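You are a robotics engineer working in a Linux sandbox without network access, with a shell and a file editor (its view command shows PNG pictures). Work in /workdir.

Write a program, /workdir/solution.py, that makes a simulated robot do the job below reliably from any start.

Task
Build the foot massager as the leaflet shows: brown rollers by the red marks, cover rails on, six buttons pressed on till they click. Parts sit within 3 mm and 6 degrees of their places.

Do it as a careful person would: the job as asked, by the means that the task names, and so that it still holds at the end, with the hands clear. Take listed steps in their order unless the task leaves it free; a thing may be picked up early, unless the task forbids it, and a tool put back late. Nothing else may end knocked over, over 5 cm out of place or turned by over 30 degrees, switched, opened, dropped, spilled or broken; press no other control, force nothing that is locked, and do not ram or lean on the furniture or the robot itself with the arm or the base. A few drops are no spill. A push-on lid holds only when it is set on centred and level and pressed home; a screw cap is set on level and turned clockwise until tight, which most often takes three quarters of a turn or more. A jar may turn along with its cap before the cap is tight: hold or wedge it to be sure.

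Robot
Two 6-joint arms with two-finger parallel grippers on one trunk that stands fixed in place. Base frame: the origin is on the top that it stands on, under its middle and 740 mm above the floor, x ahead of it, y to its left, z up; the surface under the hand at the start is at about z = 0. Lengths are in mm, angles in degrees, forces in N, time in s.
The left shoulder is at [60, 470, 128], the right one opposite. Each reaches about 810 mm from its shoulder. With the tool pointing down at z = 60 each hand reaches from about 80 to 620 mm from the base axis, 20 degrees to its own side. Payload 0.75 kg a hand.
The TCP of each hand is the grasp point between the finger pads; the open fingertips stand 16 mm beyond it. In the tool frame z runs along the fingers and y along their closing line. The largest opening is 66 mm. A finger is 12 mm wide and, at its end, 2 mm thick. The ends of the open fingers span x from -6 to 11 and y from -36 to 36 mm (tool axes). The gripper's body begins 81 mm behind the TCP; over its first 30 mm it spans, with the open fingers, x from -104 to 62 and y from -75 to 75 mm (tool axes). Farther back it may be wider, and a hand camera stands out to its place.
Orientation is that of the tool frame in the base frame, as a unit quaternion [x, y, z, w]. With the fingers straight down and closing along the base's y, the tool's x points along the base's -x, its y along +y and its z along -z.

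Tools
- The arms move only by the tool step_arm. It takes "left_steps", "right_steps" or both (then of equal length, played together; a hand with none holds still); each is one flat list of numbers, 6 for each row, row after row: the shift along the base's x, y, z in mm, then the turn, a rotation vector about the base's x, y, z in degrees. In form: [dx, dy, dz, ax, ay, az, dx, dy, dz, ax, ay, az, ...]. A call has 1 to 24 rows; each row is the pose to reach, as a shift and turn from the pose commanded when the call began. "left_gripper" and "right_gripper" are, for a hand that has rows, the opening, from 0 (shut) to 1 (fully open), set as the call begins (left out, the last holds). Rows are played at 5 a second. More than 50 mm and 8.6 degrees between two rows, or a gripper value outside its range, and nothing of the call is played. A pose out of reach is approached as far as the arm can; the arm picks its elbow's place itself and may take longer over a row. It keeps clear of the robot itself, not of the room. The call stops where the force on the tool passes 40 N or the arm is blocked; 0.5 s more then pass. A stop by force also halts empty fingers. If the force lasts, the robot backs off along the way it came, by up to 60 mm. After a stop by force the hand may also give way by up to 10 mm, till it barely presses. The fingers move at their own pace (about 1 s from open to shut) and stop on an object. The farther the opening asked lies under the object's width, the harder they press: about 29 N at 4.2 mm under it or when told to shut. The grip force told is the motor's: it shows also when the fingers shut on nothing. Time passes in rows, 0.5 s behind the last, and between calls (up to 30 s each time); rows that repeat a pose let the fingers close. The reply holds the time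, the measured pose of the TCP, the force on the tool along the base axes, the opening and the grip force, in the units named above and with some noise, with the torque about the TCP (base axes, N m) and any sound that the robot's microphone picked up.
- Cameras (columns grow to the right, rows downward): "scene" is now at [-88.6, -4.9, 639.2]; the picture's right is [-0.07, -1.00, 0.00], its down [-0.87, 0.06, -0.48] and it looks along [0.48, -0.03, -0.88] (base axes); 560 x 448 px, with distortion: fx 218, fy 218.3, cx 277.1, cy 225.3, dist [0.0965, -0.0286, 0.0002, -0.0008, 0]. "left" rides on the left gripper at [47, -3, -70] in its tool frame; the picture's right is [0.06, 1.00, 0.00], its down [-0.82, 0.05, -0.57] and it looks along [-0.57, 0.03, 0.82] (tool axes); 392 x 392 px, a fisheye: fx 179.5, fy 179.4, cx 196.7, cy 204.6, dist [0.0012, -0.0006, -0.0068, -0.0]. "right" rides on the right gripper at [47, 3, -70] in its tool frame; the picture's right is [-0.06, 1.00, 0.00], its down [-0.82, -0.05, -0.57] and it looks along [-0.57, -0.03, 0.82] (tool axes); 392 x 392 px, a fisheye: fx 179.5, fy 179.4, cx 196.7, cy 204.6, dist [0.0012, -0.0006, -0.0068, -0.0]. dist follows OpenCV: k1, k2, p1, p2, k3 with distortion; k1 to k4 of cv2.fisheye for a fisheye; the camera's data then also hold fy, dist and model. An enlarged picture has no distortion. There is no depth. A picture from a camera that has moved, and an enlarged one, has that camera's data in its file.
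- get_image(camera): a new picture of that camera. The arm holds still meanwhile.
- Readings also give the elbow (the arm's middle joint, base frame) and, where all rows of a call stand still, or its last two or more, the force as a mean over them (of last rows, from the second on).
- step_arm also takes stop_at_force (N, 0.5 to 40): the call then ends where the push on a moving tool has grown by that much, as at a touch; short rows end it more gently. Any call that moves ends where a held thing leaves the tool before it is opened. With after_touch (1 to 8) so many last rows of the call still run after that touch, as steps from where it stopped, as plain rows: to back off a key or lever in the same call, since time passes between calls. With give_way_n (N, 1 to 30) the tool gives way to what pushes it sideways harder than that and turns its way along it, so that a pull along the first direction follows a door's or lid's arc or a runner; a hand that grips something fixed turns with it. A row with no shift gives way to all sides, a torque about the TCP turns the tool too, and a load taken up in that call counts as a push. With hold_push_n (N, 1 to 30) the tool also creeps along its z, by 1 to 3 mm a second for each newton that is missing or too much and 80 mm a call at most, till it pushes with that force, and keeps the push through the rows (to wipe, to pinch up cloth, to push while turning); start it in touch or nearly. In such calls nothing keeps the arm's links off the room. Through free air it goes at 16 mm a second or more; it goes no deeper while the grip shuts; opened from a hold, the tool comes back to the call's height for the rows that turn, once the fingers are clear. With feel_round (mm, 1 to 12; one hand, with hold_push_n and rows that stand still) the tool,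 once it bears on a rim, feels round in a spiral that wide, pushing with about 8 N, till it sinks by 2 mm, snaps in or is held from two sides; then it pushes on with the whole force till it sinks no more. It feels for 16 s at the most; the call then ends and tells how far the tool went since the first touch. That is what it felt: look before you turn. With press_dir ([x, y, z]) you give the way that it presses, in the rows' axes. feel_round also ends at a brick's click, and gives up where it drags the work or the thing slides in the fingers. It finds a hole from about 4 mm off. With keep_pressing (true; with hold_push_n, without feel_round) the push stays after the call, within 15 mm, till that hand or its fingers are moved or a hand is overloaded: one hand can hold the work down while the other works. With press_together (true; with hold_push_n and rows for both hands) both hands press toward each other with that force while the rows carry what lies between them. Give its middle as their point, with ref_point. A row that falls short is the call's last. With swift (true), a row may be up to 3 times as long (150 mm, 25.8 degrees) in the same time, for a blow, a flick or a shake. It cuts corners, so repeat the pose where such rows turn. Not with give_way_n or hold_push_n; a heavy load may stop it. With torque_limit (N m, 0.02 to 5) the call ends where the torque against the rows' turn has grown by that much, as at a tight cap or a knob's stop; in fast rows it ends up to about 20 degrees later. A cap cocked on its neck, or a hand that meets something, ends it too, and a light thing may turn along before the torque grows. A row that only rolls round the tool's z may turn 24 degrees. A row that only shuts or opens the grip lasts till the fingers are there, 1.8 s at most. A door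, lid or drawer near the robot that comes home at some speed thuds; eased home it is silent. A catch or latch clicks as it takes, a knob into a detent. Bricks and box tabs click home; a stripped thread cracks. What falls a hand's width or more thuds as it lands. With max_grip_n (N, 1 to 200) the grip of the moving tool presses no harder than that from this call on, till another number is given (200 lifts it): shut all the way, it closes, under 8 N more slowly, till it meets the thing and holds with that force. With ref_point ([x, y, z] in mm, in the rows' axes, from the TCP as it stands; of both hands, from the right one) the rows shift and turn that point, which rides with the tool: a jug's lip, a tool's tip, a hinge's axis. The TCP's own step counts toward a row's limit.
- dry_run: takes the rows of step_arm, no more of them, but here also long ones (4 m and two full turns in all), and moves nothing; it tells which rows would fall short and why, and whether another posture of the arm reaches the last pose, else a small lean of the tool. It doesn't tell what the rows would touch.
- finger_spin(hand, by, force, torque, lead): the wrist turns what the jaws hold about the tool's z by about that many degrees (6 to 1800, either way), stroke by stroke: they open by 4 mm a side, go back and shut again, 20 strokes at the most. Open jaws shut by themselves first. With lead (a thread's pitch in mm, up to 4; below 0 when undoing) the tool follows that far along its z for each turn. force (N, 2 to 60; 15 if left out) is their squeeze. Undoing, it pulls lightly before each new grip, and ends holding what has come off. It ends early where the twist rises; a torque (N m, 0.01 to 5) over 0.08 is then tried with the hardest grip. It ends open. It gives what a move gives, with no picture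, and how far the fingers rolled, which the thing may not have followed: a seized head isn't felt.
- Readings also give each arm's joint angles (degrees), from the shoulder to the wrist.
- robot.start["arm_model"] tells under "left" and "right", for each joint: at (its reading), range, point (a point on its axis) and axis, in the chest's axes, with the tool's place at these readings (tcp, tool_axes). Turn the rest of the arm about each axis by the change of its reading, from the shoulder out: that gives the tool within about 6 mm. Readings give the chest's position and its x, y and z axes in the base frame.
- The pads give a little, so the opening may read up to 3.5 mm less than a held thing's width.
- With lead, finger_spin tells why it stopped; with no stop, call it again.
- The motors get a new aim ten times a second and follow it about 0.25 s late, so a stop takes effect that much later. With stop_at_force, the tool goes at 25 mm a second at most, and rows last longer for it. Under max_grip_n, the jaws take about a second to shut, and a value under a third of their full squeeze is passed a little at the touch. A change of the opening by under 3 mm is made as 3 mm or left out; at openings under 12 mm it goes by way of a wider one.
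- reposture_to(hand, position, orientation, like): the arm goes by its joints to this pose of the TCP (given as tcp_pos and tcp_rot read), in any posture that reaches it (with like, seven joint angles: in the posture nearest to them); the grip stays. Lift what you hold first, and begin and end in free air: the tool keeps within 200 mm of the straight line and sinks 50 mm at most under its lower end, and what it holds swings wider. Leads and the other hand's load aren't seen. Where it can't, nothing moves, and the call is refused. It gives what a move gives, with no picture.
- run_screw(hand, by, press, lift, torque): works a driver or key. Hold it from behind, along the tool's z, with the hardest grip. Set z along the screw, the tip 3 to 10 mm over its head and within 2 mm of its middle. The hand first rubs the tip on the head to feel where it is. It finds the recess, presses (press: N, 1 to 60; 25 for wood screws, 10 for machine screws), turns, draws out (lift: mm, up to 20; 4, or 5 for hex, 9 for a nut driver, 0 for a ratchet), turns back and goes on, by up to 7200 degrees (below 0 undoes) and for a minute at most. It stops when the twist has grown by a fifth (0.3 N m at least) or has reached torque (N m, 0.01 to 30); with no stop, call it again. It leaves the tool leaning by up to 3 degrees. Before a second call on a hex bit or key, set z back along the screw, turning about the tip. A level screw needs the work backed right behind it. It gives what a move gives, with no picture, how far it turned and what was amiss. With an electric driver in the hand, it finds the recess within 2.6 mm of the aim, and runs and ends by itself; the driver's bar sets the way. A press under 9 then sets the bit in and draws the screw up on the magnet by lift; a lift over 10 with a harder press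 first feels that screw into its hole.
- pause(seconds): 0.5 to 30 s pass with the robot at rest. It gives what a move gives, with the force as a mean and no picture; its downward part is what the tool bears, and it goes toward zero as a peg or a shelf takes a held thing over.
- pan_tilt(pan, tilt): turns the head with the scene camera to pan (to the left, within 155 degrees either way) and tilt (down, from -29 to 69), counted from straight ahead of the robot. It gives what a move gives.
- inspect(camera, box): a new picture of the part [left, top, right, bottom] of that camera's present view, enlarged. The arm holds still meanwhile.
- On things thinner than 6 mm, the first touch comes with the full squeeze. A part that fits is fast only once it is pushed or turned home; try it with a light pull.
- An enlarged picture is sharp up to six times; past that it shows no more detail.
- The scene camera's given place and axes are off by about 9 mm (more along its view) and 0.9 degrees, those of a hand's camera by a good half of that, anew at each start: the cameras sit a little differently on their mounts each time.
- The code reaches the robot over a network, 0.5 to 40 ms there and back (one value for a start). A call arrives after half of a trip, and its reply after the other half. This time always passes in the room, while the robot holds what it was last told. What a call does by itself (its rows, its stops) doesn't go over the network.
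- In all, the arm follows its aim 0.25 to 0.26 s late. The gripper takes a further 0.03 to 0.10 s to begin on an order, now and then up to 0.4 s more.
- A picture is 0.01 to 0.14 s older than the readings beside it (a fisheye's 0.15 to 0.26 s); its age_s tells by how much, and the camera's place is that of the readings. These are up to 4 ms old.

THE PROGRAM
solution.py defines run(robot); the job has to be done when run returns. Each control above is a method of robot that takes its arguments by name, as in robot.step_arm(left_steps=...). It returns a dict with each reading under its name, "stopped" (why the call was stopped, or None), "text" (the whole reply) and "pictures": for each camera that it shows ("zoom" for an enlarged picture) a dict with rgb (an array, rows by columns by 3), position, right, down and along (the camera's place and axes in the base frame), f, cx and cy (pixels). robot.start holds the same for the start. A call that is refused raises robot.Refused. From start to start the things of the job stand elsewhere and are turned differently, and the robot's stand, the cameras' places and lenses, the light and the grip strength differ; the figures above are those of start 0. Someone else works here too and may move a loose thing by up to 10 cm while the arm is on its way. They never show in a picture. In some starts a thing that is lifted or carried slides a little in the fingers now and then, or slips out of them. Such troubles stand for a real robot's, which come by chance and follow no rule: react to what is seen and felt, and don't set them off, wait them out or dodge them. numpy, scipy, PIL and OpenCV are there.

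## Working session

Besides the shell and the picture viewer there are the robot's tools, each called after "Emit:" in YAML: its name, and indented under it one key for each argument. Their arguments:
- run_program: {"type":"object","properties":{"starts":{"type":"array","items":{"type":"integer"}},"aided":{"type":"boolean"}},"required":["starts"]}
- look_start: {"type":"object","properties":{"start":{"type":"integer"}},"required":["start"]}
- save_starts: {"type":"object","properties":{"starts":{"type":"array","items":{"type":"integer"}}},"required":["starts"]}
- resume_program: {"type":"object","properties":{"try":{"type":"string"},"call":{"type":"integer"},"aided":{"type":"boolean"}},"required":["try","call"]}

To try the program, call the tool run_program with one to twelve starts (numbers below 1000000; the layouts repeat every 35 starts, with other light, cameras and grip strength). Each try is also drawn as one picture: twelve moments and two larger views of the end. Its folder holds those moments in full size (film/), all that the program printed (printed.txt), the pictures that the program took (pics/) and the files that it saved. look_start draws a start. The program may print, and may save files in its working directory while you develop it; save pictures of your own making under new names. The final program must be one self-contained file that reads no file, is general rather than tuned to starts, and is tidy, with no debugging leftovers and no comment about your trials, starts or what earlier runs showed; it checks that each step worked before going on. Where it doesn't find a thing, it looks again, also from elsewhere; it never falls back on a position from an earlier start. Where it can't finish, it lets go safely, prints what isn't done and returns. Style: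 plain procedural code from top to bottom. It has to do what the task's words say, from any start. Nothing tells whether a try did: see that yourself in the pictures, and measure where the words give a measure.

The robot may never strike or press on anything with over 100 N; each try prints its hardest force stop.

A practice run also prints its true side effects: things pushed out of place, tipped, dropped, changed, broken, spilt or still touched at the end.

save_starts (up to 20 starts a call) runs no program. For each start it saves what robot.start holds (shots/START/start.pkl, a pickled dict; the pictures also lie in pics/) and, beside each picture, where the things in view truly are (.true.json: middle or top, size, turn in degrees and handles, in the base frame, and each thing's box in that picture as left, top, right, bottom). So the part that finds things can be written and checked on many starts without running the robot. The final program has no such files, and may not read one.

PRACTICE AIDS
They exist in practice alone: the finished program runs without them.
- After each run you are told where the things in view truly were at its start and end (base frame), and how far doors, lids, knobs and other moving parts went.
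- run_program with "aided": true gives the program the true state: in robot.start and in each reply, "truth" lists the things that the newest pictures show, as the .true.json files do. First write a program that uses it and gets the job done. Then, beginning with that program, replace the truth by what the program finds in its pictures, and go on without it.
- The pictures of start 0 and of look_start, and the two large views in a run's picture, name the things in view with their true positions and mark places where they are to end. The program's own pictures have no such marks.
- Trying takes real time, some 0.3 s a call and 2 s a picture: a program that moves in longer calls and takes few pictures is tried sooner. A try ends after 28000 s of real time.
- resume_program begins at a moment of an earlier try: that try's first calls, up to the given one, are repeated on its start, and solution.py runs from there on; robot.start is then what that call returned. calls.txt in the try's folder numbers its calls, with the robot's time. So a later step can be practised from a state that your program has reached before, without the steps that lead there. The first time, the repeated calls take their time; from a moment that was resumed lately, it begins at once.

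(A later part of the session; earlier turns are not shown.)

```bash
cd /workdir; cat src/00_head.py src/10_geometry.py src/20_shapes.py
```

```text
"""Builds the foot massager: eight rollers into the frame, three rails over them, six buttons on the pegs.

The head's camera finds the things by their colours, and the hands' cameras measure them by their edges. Each part
is looked at before it is taken, in the fingers, over its seat and once it is let go.

Lengths are in mm and angles in degrees. A pose is a 4 x 4 matrix. A thing is a dict with its kind and its pose.
The own x of a roller, rail or button runs along its length or axis (a button's from the hole to the dome).
The frame's own x runs along the rollers, and its red marks lie towards its own -y.
"""
import itertools

import cv2
import numpy as np
from numpy.linalg import inv, norm
from scipy.optimize import least_squares
from scipy.spatial.transform import Rotation

UP = np.array([0.0, 0.0, 1.0])
DOWN = np.diag([-1.0, 1.0, -1.0])  # the tool's axes with the fingers straight down
BOX = np.array(list(itertools.product((-1.0, 1.0), repeat=3)))

# The kit. The rows of rollers are counted from the red marks.
ROLLERS, ROWS = ("smooth", "ribbed", "green"), ("smooth", "ribbed", "green", "ribbed")
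NAMES = {"smooth": "brown roller", "ribbed": "ribbed roller", "green": "green roller", "rail": "cover rail",
         "button": "button"}
WALLS, SLOTS, PEGS = (-111.3, 0.0, 111.3), (-68.25, -22.75, 22.75, 68.25), (-93.2, 93.2)
PLATE_TOP, SLOT_FLOOR, AXLE_HEIGHT, WALL_TOP, PEG_TOP = 11.6, 26.3, 30.4, 35.6, 57.0
PEG_RADIUS, CHAMFER, RAIL_HALF, RAIL_HOLE, BUTTON_HOLE = 3.95, 1.0, (105, 11, 5.9), 4.6, 4.3
BODY_END, AXLE_END, AXLE_RADIUS = 43.55, 53.0, 3.25
BODIES = {"smooth": (13.8, 15.9, 31.2), "ribbed": (13.3, 16.0, 1), "green": (13.3, 15.8, 0.8)}
RIBS = {"ribbed": BODY_END / 6, "green": BODY_END / 3}
BUTTON_SECTION = ((-9, 9.0), (-6.4, 10.45), (3.3, 10.45), (7.1, 8.0), (9.2, 0.1))
WIDTHS = dict.fromkeys(ROLLERS, 31.5) | {"rail": 22.0, "button": 21.0}
RESTING = dict.fromkeys(ROLLERS, 15.7) | {"rail": 6.0, "button": 9.0}  # a part's middle over what it lies on
UPRIGHT = dict.fromkeys(NAMES, np.eye(3)) | {"button": np.array([[0, 0, -1], [0, 1, 0], [1, 0, 0.0]])}

# The room: half the sizes of its boxes, and the cells in which the table is mapped.
LEAFLET_HALF, MAT_HALF, BASKET_HALF, TABLE_HALF = (3, 214, 153), (145, 105, 4), (147, 106, 44), (398, 610, 0)
CELL = 2.5
CELLS = np.stack(np.meshgrid(np.arange(-50, 770, CELL), np.arange(-520, 620, CELL), 0, indexing="ij"), -1)[:, :, 0]

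# The robot. Its soft joints sag and have play, the more so the farther the arm is stretched.
SHOULDER, UPPER_ARM, FOREARM, WRIST_TO_TOOL = (60.0, 470.0, 128.0), (59.5, 0.0, 300.0), 300.0, 199.7
LOWEST, HIGHEST = np.array([-165, -95, 30, -120, 12, -167]), np.array([165, 67, 171, 120, 122, 167])
SAG, SAG_PER_METRE = np.array([0, 0, -0.25, 0, -0.09, 0]), np.array([0, -2.56, 0, 0, 0, 0])
PLAY, PLAY_PER_METRE = np.array([0.2, 0.25, 0.55, 0.22, 0.25, 0.3]), np.array([0, 1.6, 0, 0, 0, 0])
FINGERTIP, FINGER_MIDDLE = 14.2, 3.6
HEAD_POSES = ((0, 60), (0, 60), (8, 56), (-8, 64))
PARK, TRAVEL_HEIGHT = (260, 420, 280), 85

# Seeing: how the parts look, and the least scores at which one counts as seated, or as lying loose on the frame.
FOOTPRINTS = dict.fromkeys(ROLLERS, (43, 15)) | {"rail": (104, 11), "button": (0, 10)}
LOOKS = {"smooth": "brown", "ribbed": "rough", "green": "green", "rail": "plain", "button": "brown"}
REDNESS = {"smooth": 0.7, "ribbed": 0.7, "green": -0.7, "rail": 0.7, "button": 0.7, "axle": -0.7, "mat": -0.7}
RECOGNISED = dict.fromkeys(ROLLERS, 0.33) | {"rail": 0.5, "button": 0.75}
CONVINCING = dict.fromkeys(NAMES, 1.37) | {"ribbed": 1.15, "button": 1.15}

# Taking: where a part may lie in the fingers and what that costs. A squeeze is the room to spare in the opening,
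# how far the fingers may brush into other things, and the cost. A relay sets the part down to take it anew.
DEPTHS = dict.fromkeys(ROLLERS, {4: 0, 6: 0.8, 10.5: 2.6})
DEPTHS |= {"rail": {10.5: 0, 12.5: 0.8}, "button": {10: 0, 11.5: 0.6, 15: 9}}
OFF_CENTRE = dict.fromkeys(ROLLERS, {0: 0, -22: 5, 22: 5, -52: 7, 52: 7})
OFF_CENTRE |= {"rail": {-45.5: 0, 0: 0.7, 45.5: 5}, "button": {0: 0}}
SQUEEZES = ((11, 0, 0), (7, 0, 4), (5, 1, 8), (4, 3, 13), (4, 6, 19))
RELAY, CARE = 3.0, 1.5

# Fitting: the heights over its seat at which a part is aimed, is guided by the seat and may be let go; where it
# waits while the pegs are measured; the weights of its errors; and the shifts of the aim, attempt by attempt.
GATES = dict.fromkeys(ROLLERS, 21.5) | {"rail": 23.5, "button": 11.0}
GUIDED = dict.fromkeys(ROLLERS, 9.0) | {"rail": 18.0, "button": 5.5}
ENTERED = dict.fromkeys(ROLLERS, 10.0) | {"rail": 16.0, "button": 4.5}
ASIDE = dict.fromkeys(ROLLERS, (0, 0, 0)) | {"rail": (0, 26, 0), "button": (-20, 0, 0)}
AIMS = dict.fromkeys(ROLLERS, (1.3, 1.3, 0.4, 0.4, 0.4, 1))
AIMS |= {"rail": (1.6, 1.6, 0.4, 0.6, 0.6, 3), "button": (1.5, 1.5, 0.4, 0.3, 0.3, 0.05)}
MISSES = ((0, 0, 0), (0, 0, 0), (1.3, 0, 0), (-1.3, 0, 0), (0, 1.2, 0), (0, -1.2, 0), (0, 0, 0))


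# ---------------------------------------------------------------- poses

def turn(vector):
    """Rotation matrices of rotation vectors."""
    vector = np.asarray(vector, float)
    return Rotation.from_rotvec(vector.reshape(-1, 3), degrees=True).as_matrix().reshape(vector.shape + (3,))


def about(axis, angle):
    """Rotation matrices about "x", "y" or "z"."""
    return turn(np.multiply.outer(angle, np.eye(3)["xyz".index(axis)]))


def pose(R=np.eye(3), p=(0, 0, 0)):
    T = np.zeros(np.broadcast_shapes(np.shape(R)[:-2], np.shape(p)[:-1]) + (4, 4))
    T[..., :3, :3], T[..., :3, 3], T[..., 3, 3] = R, p, 1
    return T


def twist(x):
    """The pose of a shift and a turn, given as six numbers."""
    x = np.asarray(x, float)
    return pose(turn(x[..., 3:]), x[..., :3])


def gap(T1, T0):
    """Shift and turn, along the outer axes, that lead from T0 to T1."""
    R = T1[..., :3, :3] @ np.swapaxes(T0[..., :3, :3], -1, -2)
    vector = Rotation.from_matrix(R.reshape(-1, 3, 3)).as_rotvec(degrees=True).reshape(R.shape[:-1])
    return np.concatenate([T1[..., :3, 3] - T0[..., :3, 3], vector], -1)


def moved(T, x):
    """T after a shift, and a turn about its own origin, along the outer axes."""
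    x = np.asarray(x, float)
    return pose(turn(x[..., 3:]) @ T[..., :3, :3], T[..., :3, 3] + x[..., :3])


def raised(T, height):
    return pose(T[..., :3, :3], T[..., :3, 3] + height * UP)


def carry(T, points):
    points = np.asarray(points, float)
    return points @ np.swapaxes(T[..., :3, :3], -1, -2) + (T[:3, 3] if T.ndim == 2 else T[..., None, :3, 3])


def unit(v):
    return v / (norm(v, axis=-1, keepdims=True) + 1e-12)


def angle_between(a, b):
    return np.degrees(np.arccos(np.clip((unit(a) * unit(b)).sum(-1), -1, 1)))


def heading(v):
    return np.degrees(np.arctan2(v[..., 1], v[..., 0]))


def grid(*axes):
    return np.stack(np.meshgrid(*axes, indexing="ij"), -1).reshape(-1, len(axes)).astype(float)


# ---------------------------------------------------------------- shapes

def body_profile(kind):
    """Places along the axis of a turned part's body, and its radius there."""
    if kind == "button":
        knots = np.array(BUTTON_SECTION)
        pieces = [np.linspace(a, b, int(norm(b - a) / 0.8), endpoint=False) for a, b in zip(knots, knots[1:])]
        return np.concatenate(pieces + [knots[-1:]]).T
    s = np.linspace(-BODY_END, BODY_END, 73)
    inner, outer, shape = BODIES[kind]
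    if kind == "smooth":
        return s, np.interp(abs(s), [shape, BODY_END], [outer, inner])
    return s, inner + (outer - inner) * abs(np.sin(np.pi * s / RIBS[kind])) ** shape


PROFILES = {kind: body_profile(kind) for kind in ROLLERS + ("button",)}


def finger_section(back):
    """The span of a finger in the tool's x, and outwards from the opening, so far behind its tip."""
    return -1.35 - 0.363 * back, 8.63 + 0.19 * back + 0.7 * np.maximum(back - 45, 0), 0.1 * back, 1.6 + 0.457 * back


def thing_size(thing):
    """How far the thing reaches from its origin."""
    if "half" in thing:
        return norm(thing["half"])
    return {"button": 14, "frame": 170, "peg": 14, "rail": 108, "fingers": 110}.get(thing["kind"], 56)


def box_distance(P, half, middle=(0, 0, 0)):
    d = np.abs(P - middle) - half
    return np.maximum(np.maximum(d[..., 0], d[..., 1]), d[..., 2])


def distance(thing, points):
    """About how far the points lie from the thing; below zero inside it."""
    P = carry(inv(thing["pose"]), points)
    kind, x, y, z = thing["kind"], P[..., 0], P[..., 1], P[..., 2]
    if kind in PROFILES:
        s, r = PROFILES[kind]
        body = np.maximum(np.hypot(y, z) - np.interp(x, s, r), abs(x) - s[-1])
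        if kind == "button":
            return np.maximum(body, norm(P, axis=-1) - 12.2)
        return np.minimum(body, np.maximum(np.hypot(y, z) - AXLE_RADIUS, abs(x) - AXLE_END))
    if kind == "rail":
        return np.maximum(box_distance(P, RAIL_HALF), RAIL_HOLE - np.hypot(abs(x) - PEGS[1], y))
    if kind == "frame":
        x, y = np.minimum(abs(x), abs(abs(x) - WALLS[2])), abs(y)
        beside = np.minimum(np.minimum(abs(y - SLOTS[2]), abs(y - SLOTS[3])) - 4.8, 105 - y)
        teeth = np.maximum(np.maximum(-beside, z - WALL_TOP), z - WALL_TOP + 2 - beside)
        wall = np.maximum(np.maximum(x - 11, y - 105), np.minimum(z - SLOT_FLOOR, teeth))
        peg = np.maximum(np.hypot(x, y - PEGS[1]) - PEG_RADIUS, z - PEG_TOP)
        return np.minimum(np.minimum(wall, peg), box_distance(P, (123, 105, PLATE_TOP)))
    if kind == "peg":
        r = np.hypot(y, z) - PEG_RADIUS
        return np.maximum(np.maximum(r, x), 0.7 * (r + x + CHAMFER))
    if kind == "fingers":
        y, back = abs(y) - thing["opening"] / 2, FINGERTIP - z
        x0, x1, y0, y1 = finger_section(back)
        slider = box_distance(np.stack([x, y, back], -1), (25, 20, 20), (-1, 27, 69))
        return np.minimum(slider, np.max([-back, back - 50, x0 - x, x - x1, y0 - y, y - y1], axis=0))
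    if kind == "post":
        return np.maximum(np.hypot(x, y) - thing["half"][0], abs(z) - thing["half"][2])
    return box_distance(P, thing["half"])


def lines(ends, step):
    """Points along straight edges, and the edges' directions."""
    points, directions = [], []
    for a, b in np.array(ends, float):
        count = max(2, int(norm(b - a) / step))
        points.append(a + np.outer(np.arange(1, count + 1) / (count + 1), b - a))
        directions.append(np.tile(unit(b - a), (count, 1)))
    return np.concatenate(points), np.concatenate(directions)


def circle(middle, radius, axis, count):
    """Points on a circle about "x", "y" or "z", and its directions there."""
    a = np.radians(np.arange(count) * 360 / count)
    ring = np.roll(np.stack([0 * a, np.cos(a), np.sin(a)], 1), "xyz".index(axis), 1)
    return middle + radius * ring, np.cross(np.eye(3)["xyz".index(axis)], ring)


def flanks(foot, top, eye, step):
    """The two lines along which the rays from the eye graze a peg."""
    side = PEG_RADIUS * unit(np.cross(np.subtract(top, foot), eye - top))
    return lines([(foot + d, top + d) for d in (side, -side)], step)


def turned_contour(s, r, eye, steps=48):
    """Where the rays from the eye graze a body turned about x, and the contour's direction there."""
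    ds, dr = np.repeat(np.diff(s), 2), np.repeat(np.diff(r), 2)
    a = np.radians(np.linspace(0, 360, steps + 1))
    ring, axis = np.stack([0 * a, np.cos(a), np.sin(a)], 1), np.array([1.0, 0, 0])
    P = np.repeat(s, 2)[1:-1, None, None] * axis + np.repeat(r, 2)[1:-1, None, None] * ring
    N = unit(ds[:, None, None] * ring - dr[:, None, None] * axis)
    facing, both, found = ((eye - P) * N).sum(2), np.concatenate([P, N], 2), []
    for i, j in ((np.s_[:-1], np.s_[1:]), (np.s_[::2, :-1], np.s_[::2, 1:])):
        at = facing[i] * facing[j] < 0
        t = (facing[i][at] / (facing[i][at] - facing[j][at]))[:, None]
        found.append(both[i][at] * (1 - t) + both[j][at] * t)
    P, N = np.split(np.concatenate(found), 2, 1)
    return P, unit(np.cross(N, eye - P))


def frame_edges():
    """Points along the edges of the frame's plate, red marks and slotted walls, and the edges' directions."""
    ends = []
    for s in (-1, 1):
        for z in (1, PLATE_TOP - 1):
            ends += [[(-121, 106 * s, z), (121, 106 * s, z)], [(124 * s, -103, z), (124 * s, 103, z)]]
        ends += [[(19 * s, y, 11.8), (92.3 * s, y, 11.8)] for y in (-103.3, -91.2)]
        ends += [[(x * s, -103.3, 11.8), (x * s, -91.2, 11.8)] for x in (19, 92.3)]
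    teeth = list(zip([-105] + [y + 4.8 for y in SLOTS], [y - 4.8 for y in SLOTS] + [105]))
    for wall in WALLS:
        for x in (wall - 11, wall + 11):
            ends.append([(x, -105, PLATE_TOP), (x, 105, PLATE_TOP)])
            ends += [[(x, a + 2, WALL_TOP), (x, b - 2, WALL_TOP)] for a, b in teeth]
            ends += [[(x, y - 4.8, SLOT_FLOOR), (x, y + 4.8, SLOT_FLOOR)] for y in SLOTS]
        across = [(y, z) for a, b in teeth for y, z in ((a, WALL_TOP - 2), (a + 2, WALL_TOP),
                                                        (b, WALL_TOP - 2), (b - 2, WALL_TOP))]
        across += [(y + d, SLOT_FLOOR) for y in SLOTS for d in (-4.8, 4.8)]
        ends += [[(wall - 11, y, z), (wall + 11, y, z)] for y, z in across]
    return lines(ends, 5)


FRAME_EDGES = frame_edges()


def outline(thing, eye):
    """Points on the edges that the thing shows to the eye, and the edges' directions, in its own axes."""
    kind, eye = thing["kind"], carry(inv(thing["pose"]), eye)
    if kind == "button":
        s, r = PROFILES[kind]
        pieces = [turned_contour(np.r_[s[0], s, s[-1]], np.r_[0, r, 0], eye, 72)]
        if eye[0] < s[0]:
            pieces += [circle([s[0], 0, 0], radius, "x", 24) for radius in (BUTTON_HOLE, r[0])]
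    elif kind in ROLLERS:
        s, r = PROFILES[kind]
        end_s = np.r_[np.linspace(s[-1], AXLE_END - 1, 7), AXLE_END, AXLE_END]
        end_r = np.r_[[AXLE_RADIUS] * 7, AXLE_RADIUS - 1, 0]
        pieces = [turned_contour(np.r_[-end_s[::-1], s, end_s], np.r_[end_r[::-1], r, end_r], eye)]
        if abs(eye[0]) > s[-1] + 8:
            pieces.append(circle([np.sign(eye[0]) * s[-1], 0, 0], r[-1], "x", 24))
    elif kind == "rail":
        box = BOX * RAIL_HALF
        pieces = [lines([(a, b) for a, b in itertools.combinations(box, 2) if (a != b).sum() == 1], 3)]
        pieces += [circle([x, 0, np.sign(eye[2]) * RAIL_HALF[2]], RAIL_HOLE, "z", 24) for x in PEGS]
    elif kind == "mat":
        top = np.multiply([(1, 1, 1), (1, -1, 1), (-1, -1, 1), (-1, 1, 1)], MAT_HALF)
        pieces = [lines(list(zip(top, np.roll(top, 1, 0))), 3)]
    elif kind == "frame":
        pieces = [FRAME_EDGES] + [flanks([x, y, WALL_TOP + 1], [x, y, PEG_TOP], eye, 4) for x, y in grid(WALLS, PEGS)]
    elif kind == "peg":
        pieces = [circle([0, 0, 0], PEG_RADIUS - CHAMFER, "x", 36), circle([-CHAMFER, 0, 0], PEG_RADIUS, "x", 36),
                  flanks([-8, 0, 0], [-CHAMFER, 0, 0], eye, 0.8)]
    else:
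        tip, outer, inner = finger_section(0), finger_section(30), finger_section(45)
        path = np.array([(outer[1], outer[3], -30), (tip[1], tip[3], 0), (tip[1], tip[2], 0), (tip[0], tip[2], 0),
                         (inner[0], inner[2], -45)]) + [0, thing["opening"] / 2, FINGERTIP]
        pieces = [lines(list(zip(side, side[1:])), 0.8) for side in (path, path * [1, -1, 1])]
    return [np.concatenate(part) for part in zip(*pieces)]
```

```bash
cd /workdir; cat src/30_edges.py src/40_arm.py
```

```text
# ---------------------------------------------------------------- fitting shapes to pictures

def told_camera(picture):
    U, _, V = np.linalg.svd(np.stack([picture["right"], picture["down"], picture["along"]], 1))
    return pose(U @ V, picture["position"])


def make_view(picture, camera):
    """A picture with its camera's pose, brought to a common brightness."""
    image = picture["rgb"].astype(np.float32)
    image *= 150 / max(np.percentile(image[::4, ::4].max(2), 80), 40)
    return dict(picture, pose=camera, image=cv2.GaussianBlur(image, (0, 0), 0.7), fields={})


def pixels(view, points):
    """Where the points show in the view."""
    X = carry(inv(view["pose"]), points)
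    x, y, z = X[..., 0], X[..., 1], X[..., 2]
    if view.get("model") == "fisheye":
        r = np.hypot(x, y) + 1e-9
        t = np.minimum(np.arctan2(r, z), 1.6)
        scale = t * np.polyval(np.r_[view["dist"][::-1], 1], t * t) / r
    else:
        scale = 1 / np.maximum(z, 1e-3)
        if view.get("model") == "radial":
            k1, k2, _, _, k3 = view["dist"]
            scale = scale * np.polyval([k3, k2, k1, 1], np.minimum((x * x + y * y) * scale ** 2, 3))
    return np.stack([view["cx"] + view["f"] * scale * x, view["cy"] + view.get("fy", view["f"]) * scale * y], -1) - 0.5


def sample(image, uv, how=cv2.INTER_LINEAR):
    return cv2.remap(image, uv.astype(np.float32), None, how, borderMode=cv2.BORDER_REPLICATE)


def in_picture(view, uv, margin=4):
    inside = ((uv > margin) & (uv < np.array(view["rgb"].shape[1::-1]) - margin)).all(-1)
    if view.get("model") == "fisheye":
        inside &= norm(uv - [view["cx"], view["cy"]], axis=-1) < view["f"]
    return inside


def hidden(points, eye, things, margin):
    """Which of the points lie behind the things, or within the margin of doing so."""
    rays, lengths, result = unit(eye - points), norm(eye - points, axis=1)[:, None], np.zeros(len(points), bool)
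    steps = np.r_[np.geomspace(0.8, 30, 22), np.arange(33, 195, 3)] + max(margin, 0) * 2
    for thing in things:
        size, offset = thing_size(thing), thing["pose"][:3, 3] - points
        ahead = (offset * rays).sum(1)
        near = ~result & (norm(np.cross(offset, rays), axis=1) < size) & (ahead > -size)
        if near.any():
            skipped = np.maximum(ahead[near, None] - size, 0)
            march = points[near, None] + rays[near, None] * np.minimum(skipped + steps, lengths[near] - 10)[..., None]
            result[near] = (distance(thing, march) < margin).any(1)
    return result


def visible_edges(view, thing, others):
    """The points of the thing's edges that the view shows, and the edges' directions. Its rails count to a frame."""
    eye, found = view["pose"][:3, 3], []
    pieces = [thing] + [dict(part, pose=thing["pose"] @ part["pose"]) for part in thing.get("parts", [])]
    for piece in pieces:
        if piece is thing or piece["kind"] == "rail":
            P, D = outline(piece, eye)
            X, D = carry(piece["pose"], P), D @ piece["pose"][:3, :3].T
            keep = in_picture(view, pixels(view, X))
            keep[keep] = ~hidden(X[keep], eye, [other for other in others if other is not thing], 1.0)
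            keep[keep] = ~hidden(X[keep], eye, [other for other in pieces if other is not piece], 0.2)
            keep[keep] = ~hidden(X[keep], eye, [piece], -0.15)
            found.append((X[keep], D[keep]))
    X, D = (np.concatenate(part) for part in zip(*found))
    spacing = {"button": 0.8, "peg": 0.5}.get(thing["kind"], 1.2)
    cells = np.round(pixels(view, X) / pixels_per_mm(view, thing["pose"]) / spacing)
    _, spaced = np.unique(cells @ [1, 1e4], return_index=True)
    return carry(inv(thing["pose"]), X[spaced]), D[spaced] @ thing["pose"][:3, :3]


def edge_motion(view, T, P, D):
    """Pixels of edge points, the edges' normals there, and how the pixels move when the pose T changes."""
    uv = pixels(view, carry(T, P))
    normal = unit(pixels(view, carry(T, P + 0.1 * D)) - uv)[:, ::-1] * [1, -1]
    return uv, normal, (pixels(view, carry(T @ twist(0.01 * np.eye(6)), P)) - uv) / 0.01


def pixels_per_mm(view, T):
    return view["f"] / norm(T[:3, 3] - view["pose"][:3, 3])


def find_edges(view, uv, normal, span):
    """How far along each normal the likeliest edge lies, and whether there is one."""
    steps = np.arange(-np.ceil(span) - 1, span + 1.5, 0.5)
    track = uv[:, None] + steps[:, None] * normal[:, None]
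    sideways = (normal[:, ::-1] * [1, -1])[:, None]
    colours = sum(sample(view["image"], track + k * sideways, cv2.INTER_CUBIC) for k in (-1, 0, 1)) / 3
    change = norm(colours[:, 2:] - colours[:, :-2], axis=2)
    before, here, after, steps = change[:, :-2], change[:, 1:-1], change[:, 2:], steps[2:-2]
    merit = ((here >= before) & (here > after)) * np.minimum(here, 25) * np.exp(-1.4 * (steps / span) ** 2)
    best = np.arange(len(uv)), merit.argmax(1)
    bend = np.minimum(before[best] - 2 * here[best] + after[best], -1e-6)
    return steps[best[1]] + 0.25 * (before[best] - after[best]) / bend, (merit[best] > 0) & (here[best] > 4)


def refine(views, thing, others, spread, leeways=(2.0, 1.2, 0.6)):
    """The thing, moved till its edges lie on those in the views, with the share of them that is found.

    The spread tells how far off the given pose may be, along and about the thing's own axes."""
    fit, x, doubt = dict(thing, share=0.0, count=0), np.zeros(6), np.diag(np.asarray(spread, float) ** -2)
    others = [other for other in others if other is not thing]
    for leeway in leeways:
        rows, offsets, widths, total = [np.zeros((0, 6))], [[]], [[]], 0
        for view in views:
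            P, D = visible_edges(view, fit, others)
            if len(P):
                uv, normal, motion = edge_motion(view, fit["pose"], P, D)
                span = max(2.0, leeway * pixels_per_mm(view, fit["pose"]))
                offset, found = find_edges(view, uv, normal, span)
                rows.append((motion * normal).sum(2).T[found])
                offsets.append(offset[found])
                widths.append(np.full(found.sum(), span / 4))
                total += len(P)
        A, b, width = np.concatenate(rows), np.concatenate(offsets), np.concatenate(widths)
        if len(b) < 10:
            return dict(fit, share=0.0, count=0)
        step = np.zeros(6)
        for _ in range(12):
            weight = 0.25 / (width ** 2 + (A @ step - b) ** 2)
            sureness = A.T @ (A * weight[:, None]) + doubt
            step = np.linalg.solve(sureness, A.T @ (weight * b) - doubt @ x)
        x, count = x + step, (abs(A @ step - b) < 1.6 * width).sum()
        fit.update(pose=fit["pose"] @ twist(step), share=count / total, count=count)
    return fit


def edge_field(view, blur):
    """For each pixel, which way an edge runs through it (the angle is doubled) and which way it gets redder."""
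    if blur not in view["fields"]:
        image = cv2.GaussianBlur(view["image"], (0, 0), blur)
        gx, gy = cv2.Sobel(image, -1, 1, 0) * blur / 12, cv2.Sobel(image, -1, 0, 1) * blur / 12
        xx, xy, yy = (gx * gx).sum(2), (gx * gy).sum(2), (gy * gy).sum(2)
        tint = np.log((image[..., 0] + 6) / (image[..., 1] + 6))
        redder = np.stack([cv2.Sobel(tint, -1, 1, 0), cv2.Sobel(tint, -1, 0, 1)], 2) * blur / 8
        view["fields"][blur] = np.dstack([np.stack([xx - yy, 2 * xy], 2) / (xx + yy + 16)[..., None],
                                          redder / np.hypot(norm(redder, axis=2), 0.04)[..., None]])
    return view["fields"][blur]


def expected_edges(view, thing, others, blur):
    """The view's edge field, and for the thing's edges their pixels, normals, motion, weight and the field due."""
    P, D = visible_edges(view, thing, others)
    uv, normal, motion = edge_motion(view, thing["pose"], P, D)
    X, roller = carry(thing["pose"], P), thing["kind"] in ROLLERS
    across = unit(np.cross(X - view["pose"][:3, 3], D @ thing["pose"][:3, :3].T))
    inwards = (distance(thing, X + 0.8 * across) < -0.1) * 1.0 - (distance(thing, X - 0.8 * across) < -0.1)
    inwards *= np.sign(((pixels(view, X + across) - uv) * normal).sum(1))
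    inwards *= np.where(roller & (abs(P[:, 0]) > BODY_END + 0.5), REDNESS["axle"], REDNESS.get(thing["kind"], 0))
    wanted = np.c_[normal[:, 0] ** 2 - normal[:, 1] ** 2, 2 * normal[:, 0] * normal[:, 1], inwards[:, None] * normal]
    field = edge_field(view, max(1.25, np.round(4 * blur * pixels_per_mm(view, thing["pose"])) / 4))
    return field, uv, normal, motion, 1.0 + 3 * (roller & (abs(P[:, 0]) > BODY_END - 2)), wanted.astype(np.float32)


def match(field, uv, wanted):
    """How well the field at these pixels is as wanted. The right change of tint counts for it, a wrong one hardly."""
    terms = sample(field, uv) * wanted
    return terms[..., 0] + terms[..., 1] + np.maximum(terms[..., 2] + terms[..., 3], -0.1)


def agreement(views, thing, others):
    """How well the views bear the thing's edges out: about 0 if not at all, and about 1 if well."""
    total, weights = 0.0, 10.0
    for view in views:
        field, uv, _, _, weight, wanted = expected_edges(view, thing, others, 0.35)
        if len(uv):
            total, weights = total + match(field, uv[None], wanted)[0] @ weight, weights + weight.sum()
    return total / weights


def locate(views, thing, others, spread):
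    """The thing, moved to where its edges agree best with the views, by a search over the spread."""
    rng, spread, clues = np.random.default_rng(0), np.asarray(spread, float), []
    for view in views:
        field, uv, normal, motion, weight, wanted = expected_edges(view, thing, others, 0.7)
        if len(uv) >= 10:
            A = (motion * normal).sum(2).T * spread
            leverage = ((A @ inv(A.T @ A + 30 * len(A) ** 0.5 * np.eye(6))) * A).sum(1)
            shares = np.cumsum(weight * (leverage + 0.5 * leverage.mean()))
            chosen = np.searchsorted(shares, (np.arange(160) + 0.5) / 160 * shares[-1])
            clues.append((field, uv[chosen], motion[:, chosen], wanted[chosen]))
    if not clues:
        return thing
    tries = rng.normal(size=(4000, 6)) * rng.choice([0.3, 1, 1], (4000, 1))
    for k in range(10):
        score = np.mean([match(field, uv + np.tensordot(tries * spread, motion, 1), wanted).mean(1)
                         for field, uv, motion, wanted in clues], 0) - 0.003 * (tries ** 2).sum(1)
        best = tries[np.argsort(-score)[:20]]
        tries = np.r_[best, np.repeat(best, 25, 0) + rng.normal(size=(500, 6)) * 0.35 * 0.75 ** k]
    return dict(thing, pose=thing["pose"] @ twist(best[0] * spread))


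def spread_of(part, shift, swing):
    """How far a part's pose may be off. The roll of a turned part doesn't show, nor does a button's depth."""
    if part["kind"] == "button":
        return np.r_[shift * (1 - 0.75 * abs(part["pose"][2, :3])), 0.01, 0.01, 0.01]
    return np.r_[[shift] * 3, swing / 2 if part["kind"] == "rail" else 0.01, swing, swing]


def fit_shape(views, rough, others, spread, leeways=(1.5, 1.0, 0.7)):
    """The thing as the views show it near the rough pose, with how well they bear it out."""
    thing = locate(views, locate(views, rough, others, spread), others, np.multiply(spread, 0.5))
    thing = refine(views, thing, others, spread, leeways)
    return dict(thing, agreement=agreement(views, thing, others))


# ---------------------------------------------------------------- the arms

def forward(arm, q):
    """The tool's pose, the wrist and the elbow at the joint angles q."""
    upper = about("z", q[..., 0]) @ about("y", q[..., 1])
    elbow, fore = arm["shoulder"] + upper @ UPPER_ARM, upper @ about("y", q[..., 2])
    wrist = elbow + FOREARM * fore[..., 2]
    R = fore @ about("z", q[..., 3]) @ about("y", q[..., 4]) @ about("z", q[..., 5])
    return pose(R, wrist + WRIST_TO_TOOL * R[..., 2]), wrist, elbow


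def inverse(arm, T):
    """The joint angles for the tool's pose T. Out of reach, the arm is stretched straight towards it."""
    d = T[..., :3, 3] - WRIST_TO_TOOL * T[..., :3, 2] - arm["shoulder"]
    upper, kink = norm(UPPER_ARM), np.degrees(np.arctan2(UPPER_ARM[0], UPPER_ARM[2]))
    bend = np.arccos(np.clip(((d * d).sum(-1) - upper ** 2 - FOREARM ** 2) / (2 * upper * FOREARM), -1, 1))
    lean = angle_between(d, UP) - np.degrees(np.arctan2(FOREARM * np.sin(bend), upper + FOREARM * np.cos(bend)))
    fore = about("z", heading(d)) @ about("y", lean + np.degrees(bend))
    M = np.swapaxes(fore, -1, -2) @ T[..., :3, :3]
    return np.stack([heading(d), lean - kink, np.degrees(bend) + kink, heading(M[..., 2]),
                     angle_between(M[..., 2], UP), heading(M[..., 2, :] * [-1, 1, 1])], -1)


def slack(arm, q):
    """The command that bears the arm's weight at the joint angles q, and the play of the joints to either side."""
    stretch = norm((forward(arm, q)[0][:3, 3] - arm["shoulder"])[:2]) / 1000
    return q + SAG + SAG_PER_METRE * stretch, PLAY + PLAY_PER_METRE * stretch


def read_tool(reply, hand):
    return pose(Rotation.from_quat(reply[hand + "_tcp_rot"]).as_matrix(), reply[hand + "_tcp_pos"])


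def make_arm(start, hand):
    side, tool, picture = 1 if hand == "left" else -1, read_tool(start, hand), start["pictures"][hand]
    arm = {"hand": hand, "side": side, "shoulder": np.multiply(SHOULDER, [1, side, 1]), "offsets": np.zeros(6),
           "lens": picture, "mount": inv(tool) @ told_camera(picture), "opening": start[hand + "_opening"],
           "held": None, "way": np.zeros(6), "force": np.zeros(3), "parked": False, "clicked": False, "failed": []}
    arm["q"] = inverse(arm, tool)
    arm["command"] = slack(arm, arm["q"])[0]
    return arm


def tool_pose(arm, q=None):
    """Where the tool truly is at the joint readings q."""
    return forward(arm, (arm["q"] if q is None else q) + arm["offsets"])[0]


def readings_for(arm, tool):
    return inverse(arm, tool) - arm["offsets"]


def fingers(arm, tool=None):
    return {"kind": "fingers", "pose": tool_pose(arm) if tool is None else tool, "opening": arm["opening"]}


def held_part(arm, tool=None):
    """The part in the hand, with its pose in the room."""
    return dict(arm["held"], pose=(tool_pose(arm) if tool is None else tool) @ arm["held"]["pose"])


def strain(arm, tools):
    """How ill these poses of the tool suit the arm; infinite where it can't take them."""
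    q = readings_for(arm, tools)
    room = np.minimum(q - LOWEST, HIGHEST - q).min(-1)
    room = np.where(tools[..., 1, 3] * arm["side"] > -240, room, -1)
    return np.where(room > 0, 2 * np.exp(-abs(room) / 10) + (q[..., 3] / 70) ** 2, np.inf)


def send(robot, arm, commands, **options):
    """Leads the arm through these commands, which are given as joint angles. Gives the last reply."""
    hand, poses = arm["hand"], forward(arm, np.vstack([arm["command"], commands]))[0]
    for i in range(0, len(commands), 24):
        rows = gap(poses[i + 1:i + 25], poses[i])
        reply = robot.step_arm(**{hand + "_steps": rows.ravel().tolist()}, **options)
        arm.update(q=inverse(arm, read_tool(reply, hand)), command=commands[i + len(rows) - 1], parked=False,
                   opening=reply[hand + "_opening"], clicked=arm["clicked"] or "snap" in str(reply.get("heard")),
                   force=np.array(reply.get(hand + "_mean force", reply[hand + "_wrist_force"])))
        if reply["stopped"] or "hold_push_n" in options:
            arm["command"] = slack(arm, arm["q"])[0]
            break
    return reply


def arc(start, end, count, lift=0):
    """Joint angles that ease from start to end, with the upper arm lifted by so much on the way."""
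    t = np.linspace(0, 1, count + 1)
    q = start + np.outer(0.3 * t + 0.35 * (1 - np.cos(np.pi * t)), end - start)
    q[:, 1] -= lift * 4 * t * (1 - t)
    return q


def glide(robot, arm, command, pace=8, lift=0, rest=2, **options):
    """Eases the command to these joint angles, by pace mm a row at the most, and lets the arm come to rest."""
    for count in itertools.count(2):
        commands = arc(arm["command"], command, count, lift)
        poses = forward(arm, commands)[0]
        steps = gap(poses[1:], poses[:-1])
        if norm(steps[:, :3], axis=1).max() < pace and norm(steps[:, 3:], axis=1).max() < 7.5:
            return send(robot, arm, np.vstack([commands[1:]] + [command] * rest), **options)


def reach(robot, arm, tool, pace=12, lift=0, **options):
    """Moves the tool to this pose, with the play of the joints allowed for. Tells whether it went unhindered."""
    q = readings_for(arm, tool)
    arm["way"] = np.where(abs(q - arm["q"]) > 0.15, np.sign(q - arm["q"]), arm["way"])
    if lift:
        arm["way"][1] = 1
    borne, play = slack(arm, q)
    return not glide(robot, arm, borne + 0.7 * play * arm["way"], pace, lift, **options)["stopped"]


def attain(robot, arm, tool, pace=12, lift=0, **options):
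    """As reach, for a pose in free air. Tells whether the tool is there.

    A free arm lags by no more than its play. A wider gap is an error in the tally of commands, and is put right."""
    for attempt in range(3):
        if not reach(robot, arm, tool, pace, 0 if attempt else lift, **options) or norm(arm["force"]) > 20:
            return False
        (borne, play), there = slack(arm, arm["q"]), norm(gap(tool, tool_pose(arm))) < 6
        lag = 1.2 * play + 0.1 if there else play
        arm["command"] = np.clip(arm["command"], borne - lag, borne + lag)
        if there:
            return True
    return False


def nudge(robot, arm, anchor, goal, weights):
    """One small correction that brings the anchor, a pose fixed to the tool, nearer to the goal."""
    here = tool_pose(arm) @ anchor
    J = (gap(tool_pose(arm, arm["q"] + 0.01 * np.eye(6)) @ anchor, here) * weights / 0.01).T
    step = np.linalg.solve(J.T @ J + np.diag([0.8, 4, 2, 0.5, 0.5, 0.3]) ** 2, J.T @ (gap(goal, here) * weights))
    turns_back = (np.sign(step) != arm["way"]) & (abs(step) > 0.05)
    arm["way"] = np.where(turns_back, np.sign(step), arm["way"])
    return glide(robot, arm, arm["command"] + 0.8 * step + turns_back * arm["way"] * slack(arm, arm["q"])[1], 3)


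def settle(robot, arm, anchor, goal, weights, tries=8):
    """Corrects the arm till the anchor's weighted error is under 1. Tells whether that came about."""
    for attempt in range(tries + 1):
        if norm(gap(goal, tool_pose(arm) @ anchor) * weights) < 1:
            return True
        if attempt == tries or norm(arm["force"]) > 14:
            break
        if nudge(robot, arm, anchor, goal, np.divide(weights, weights[0]))["stopped"]:
            break
    return False


def relax(robot, arm):
    """Takes the push off the arm."""
    borne, play = slack(arm, arm["q"])
    glide(robot, arm, borne + np.clip(arm["command"] - borne, -play, play) / 2, 6, rest=1)


def bear_down(robot, arm, push, rows, **options):
    """Pushes straight down with so many newtons, and then eases off."""
    send(robot, arm, np.tile(arm["command"], (rows, 1)), hold_push_n=push, press_dir=[0, 0, -1], **options)
    lowest = tool_pose(arm)
    for _ in range(8):
        if arm["force"][2] < 8 or tool_pose(arm)[2, 3] > lowest[2, 3] + 1.5:
            break
        glide(robot, arm, slack(arm, readings_for(arm, raised(tool_pose(arm), 3)))[0], 6)
        arm["command"] = slack(arm, arm["q"])[0]


def set_fingers(robot, arm, opening):
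    send(robot, arm, np.tile(arm["command"], (5, 1)), **{arm["hand"] + "_gripper": min(opening / 66, 1.0)})
```

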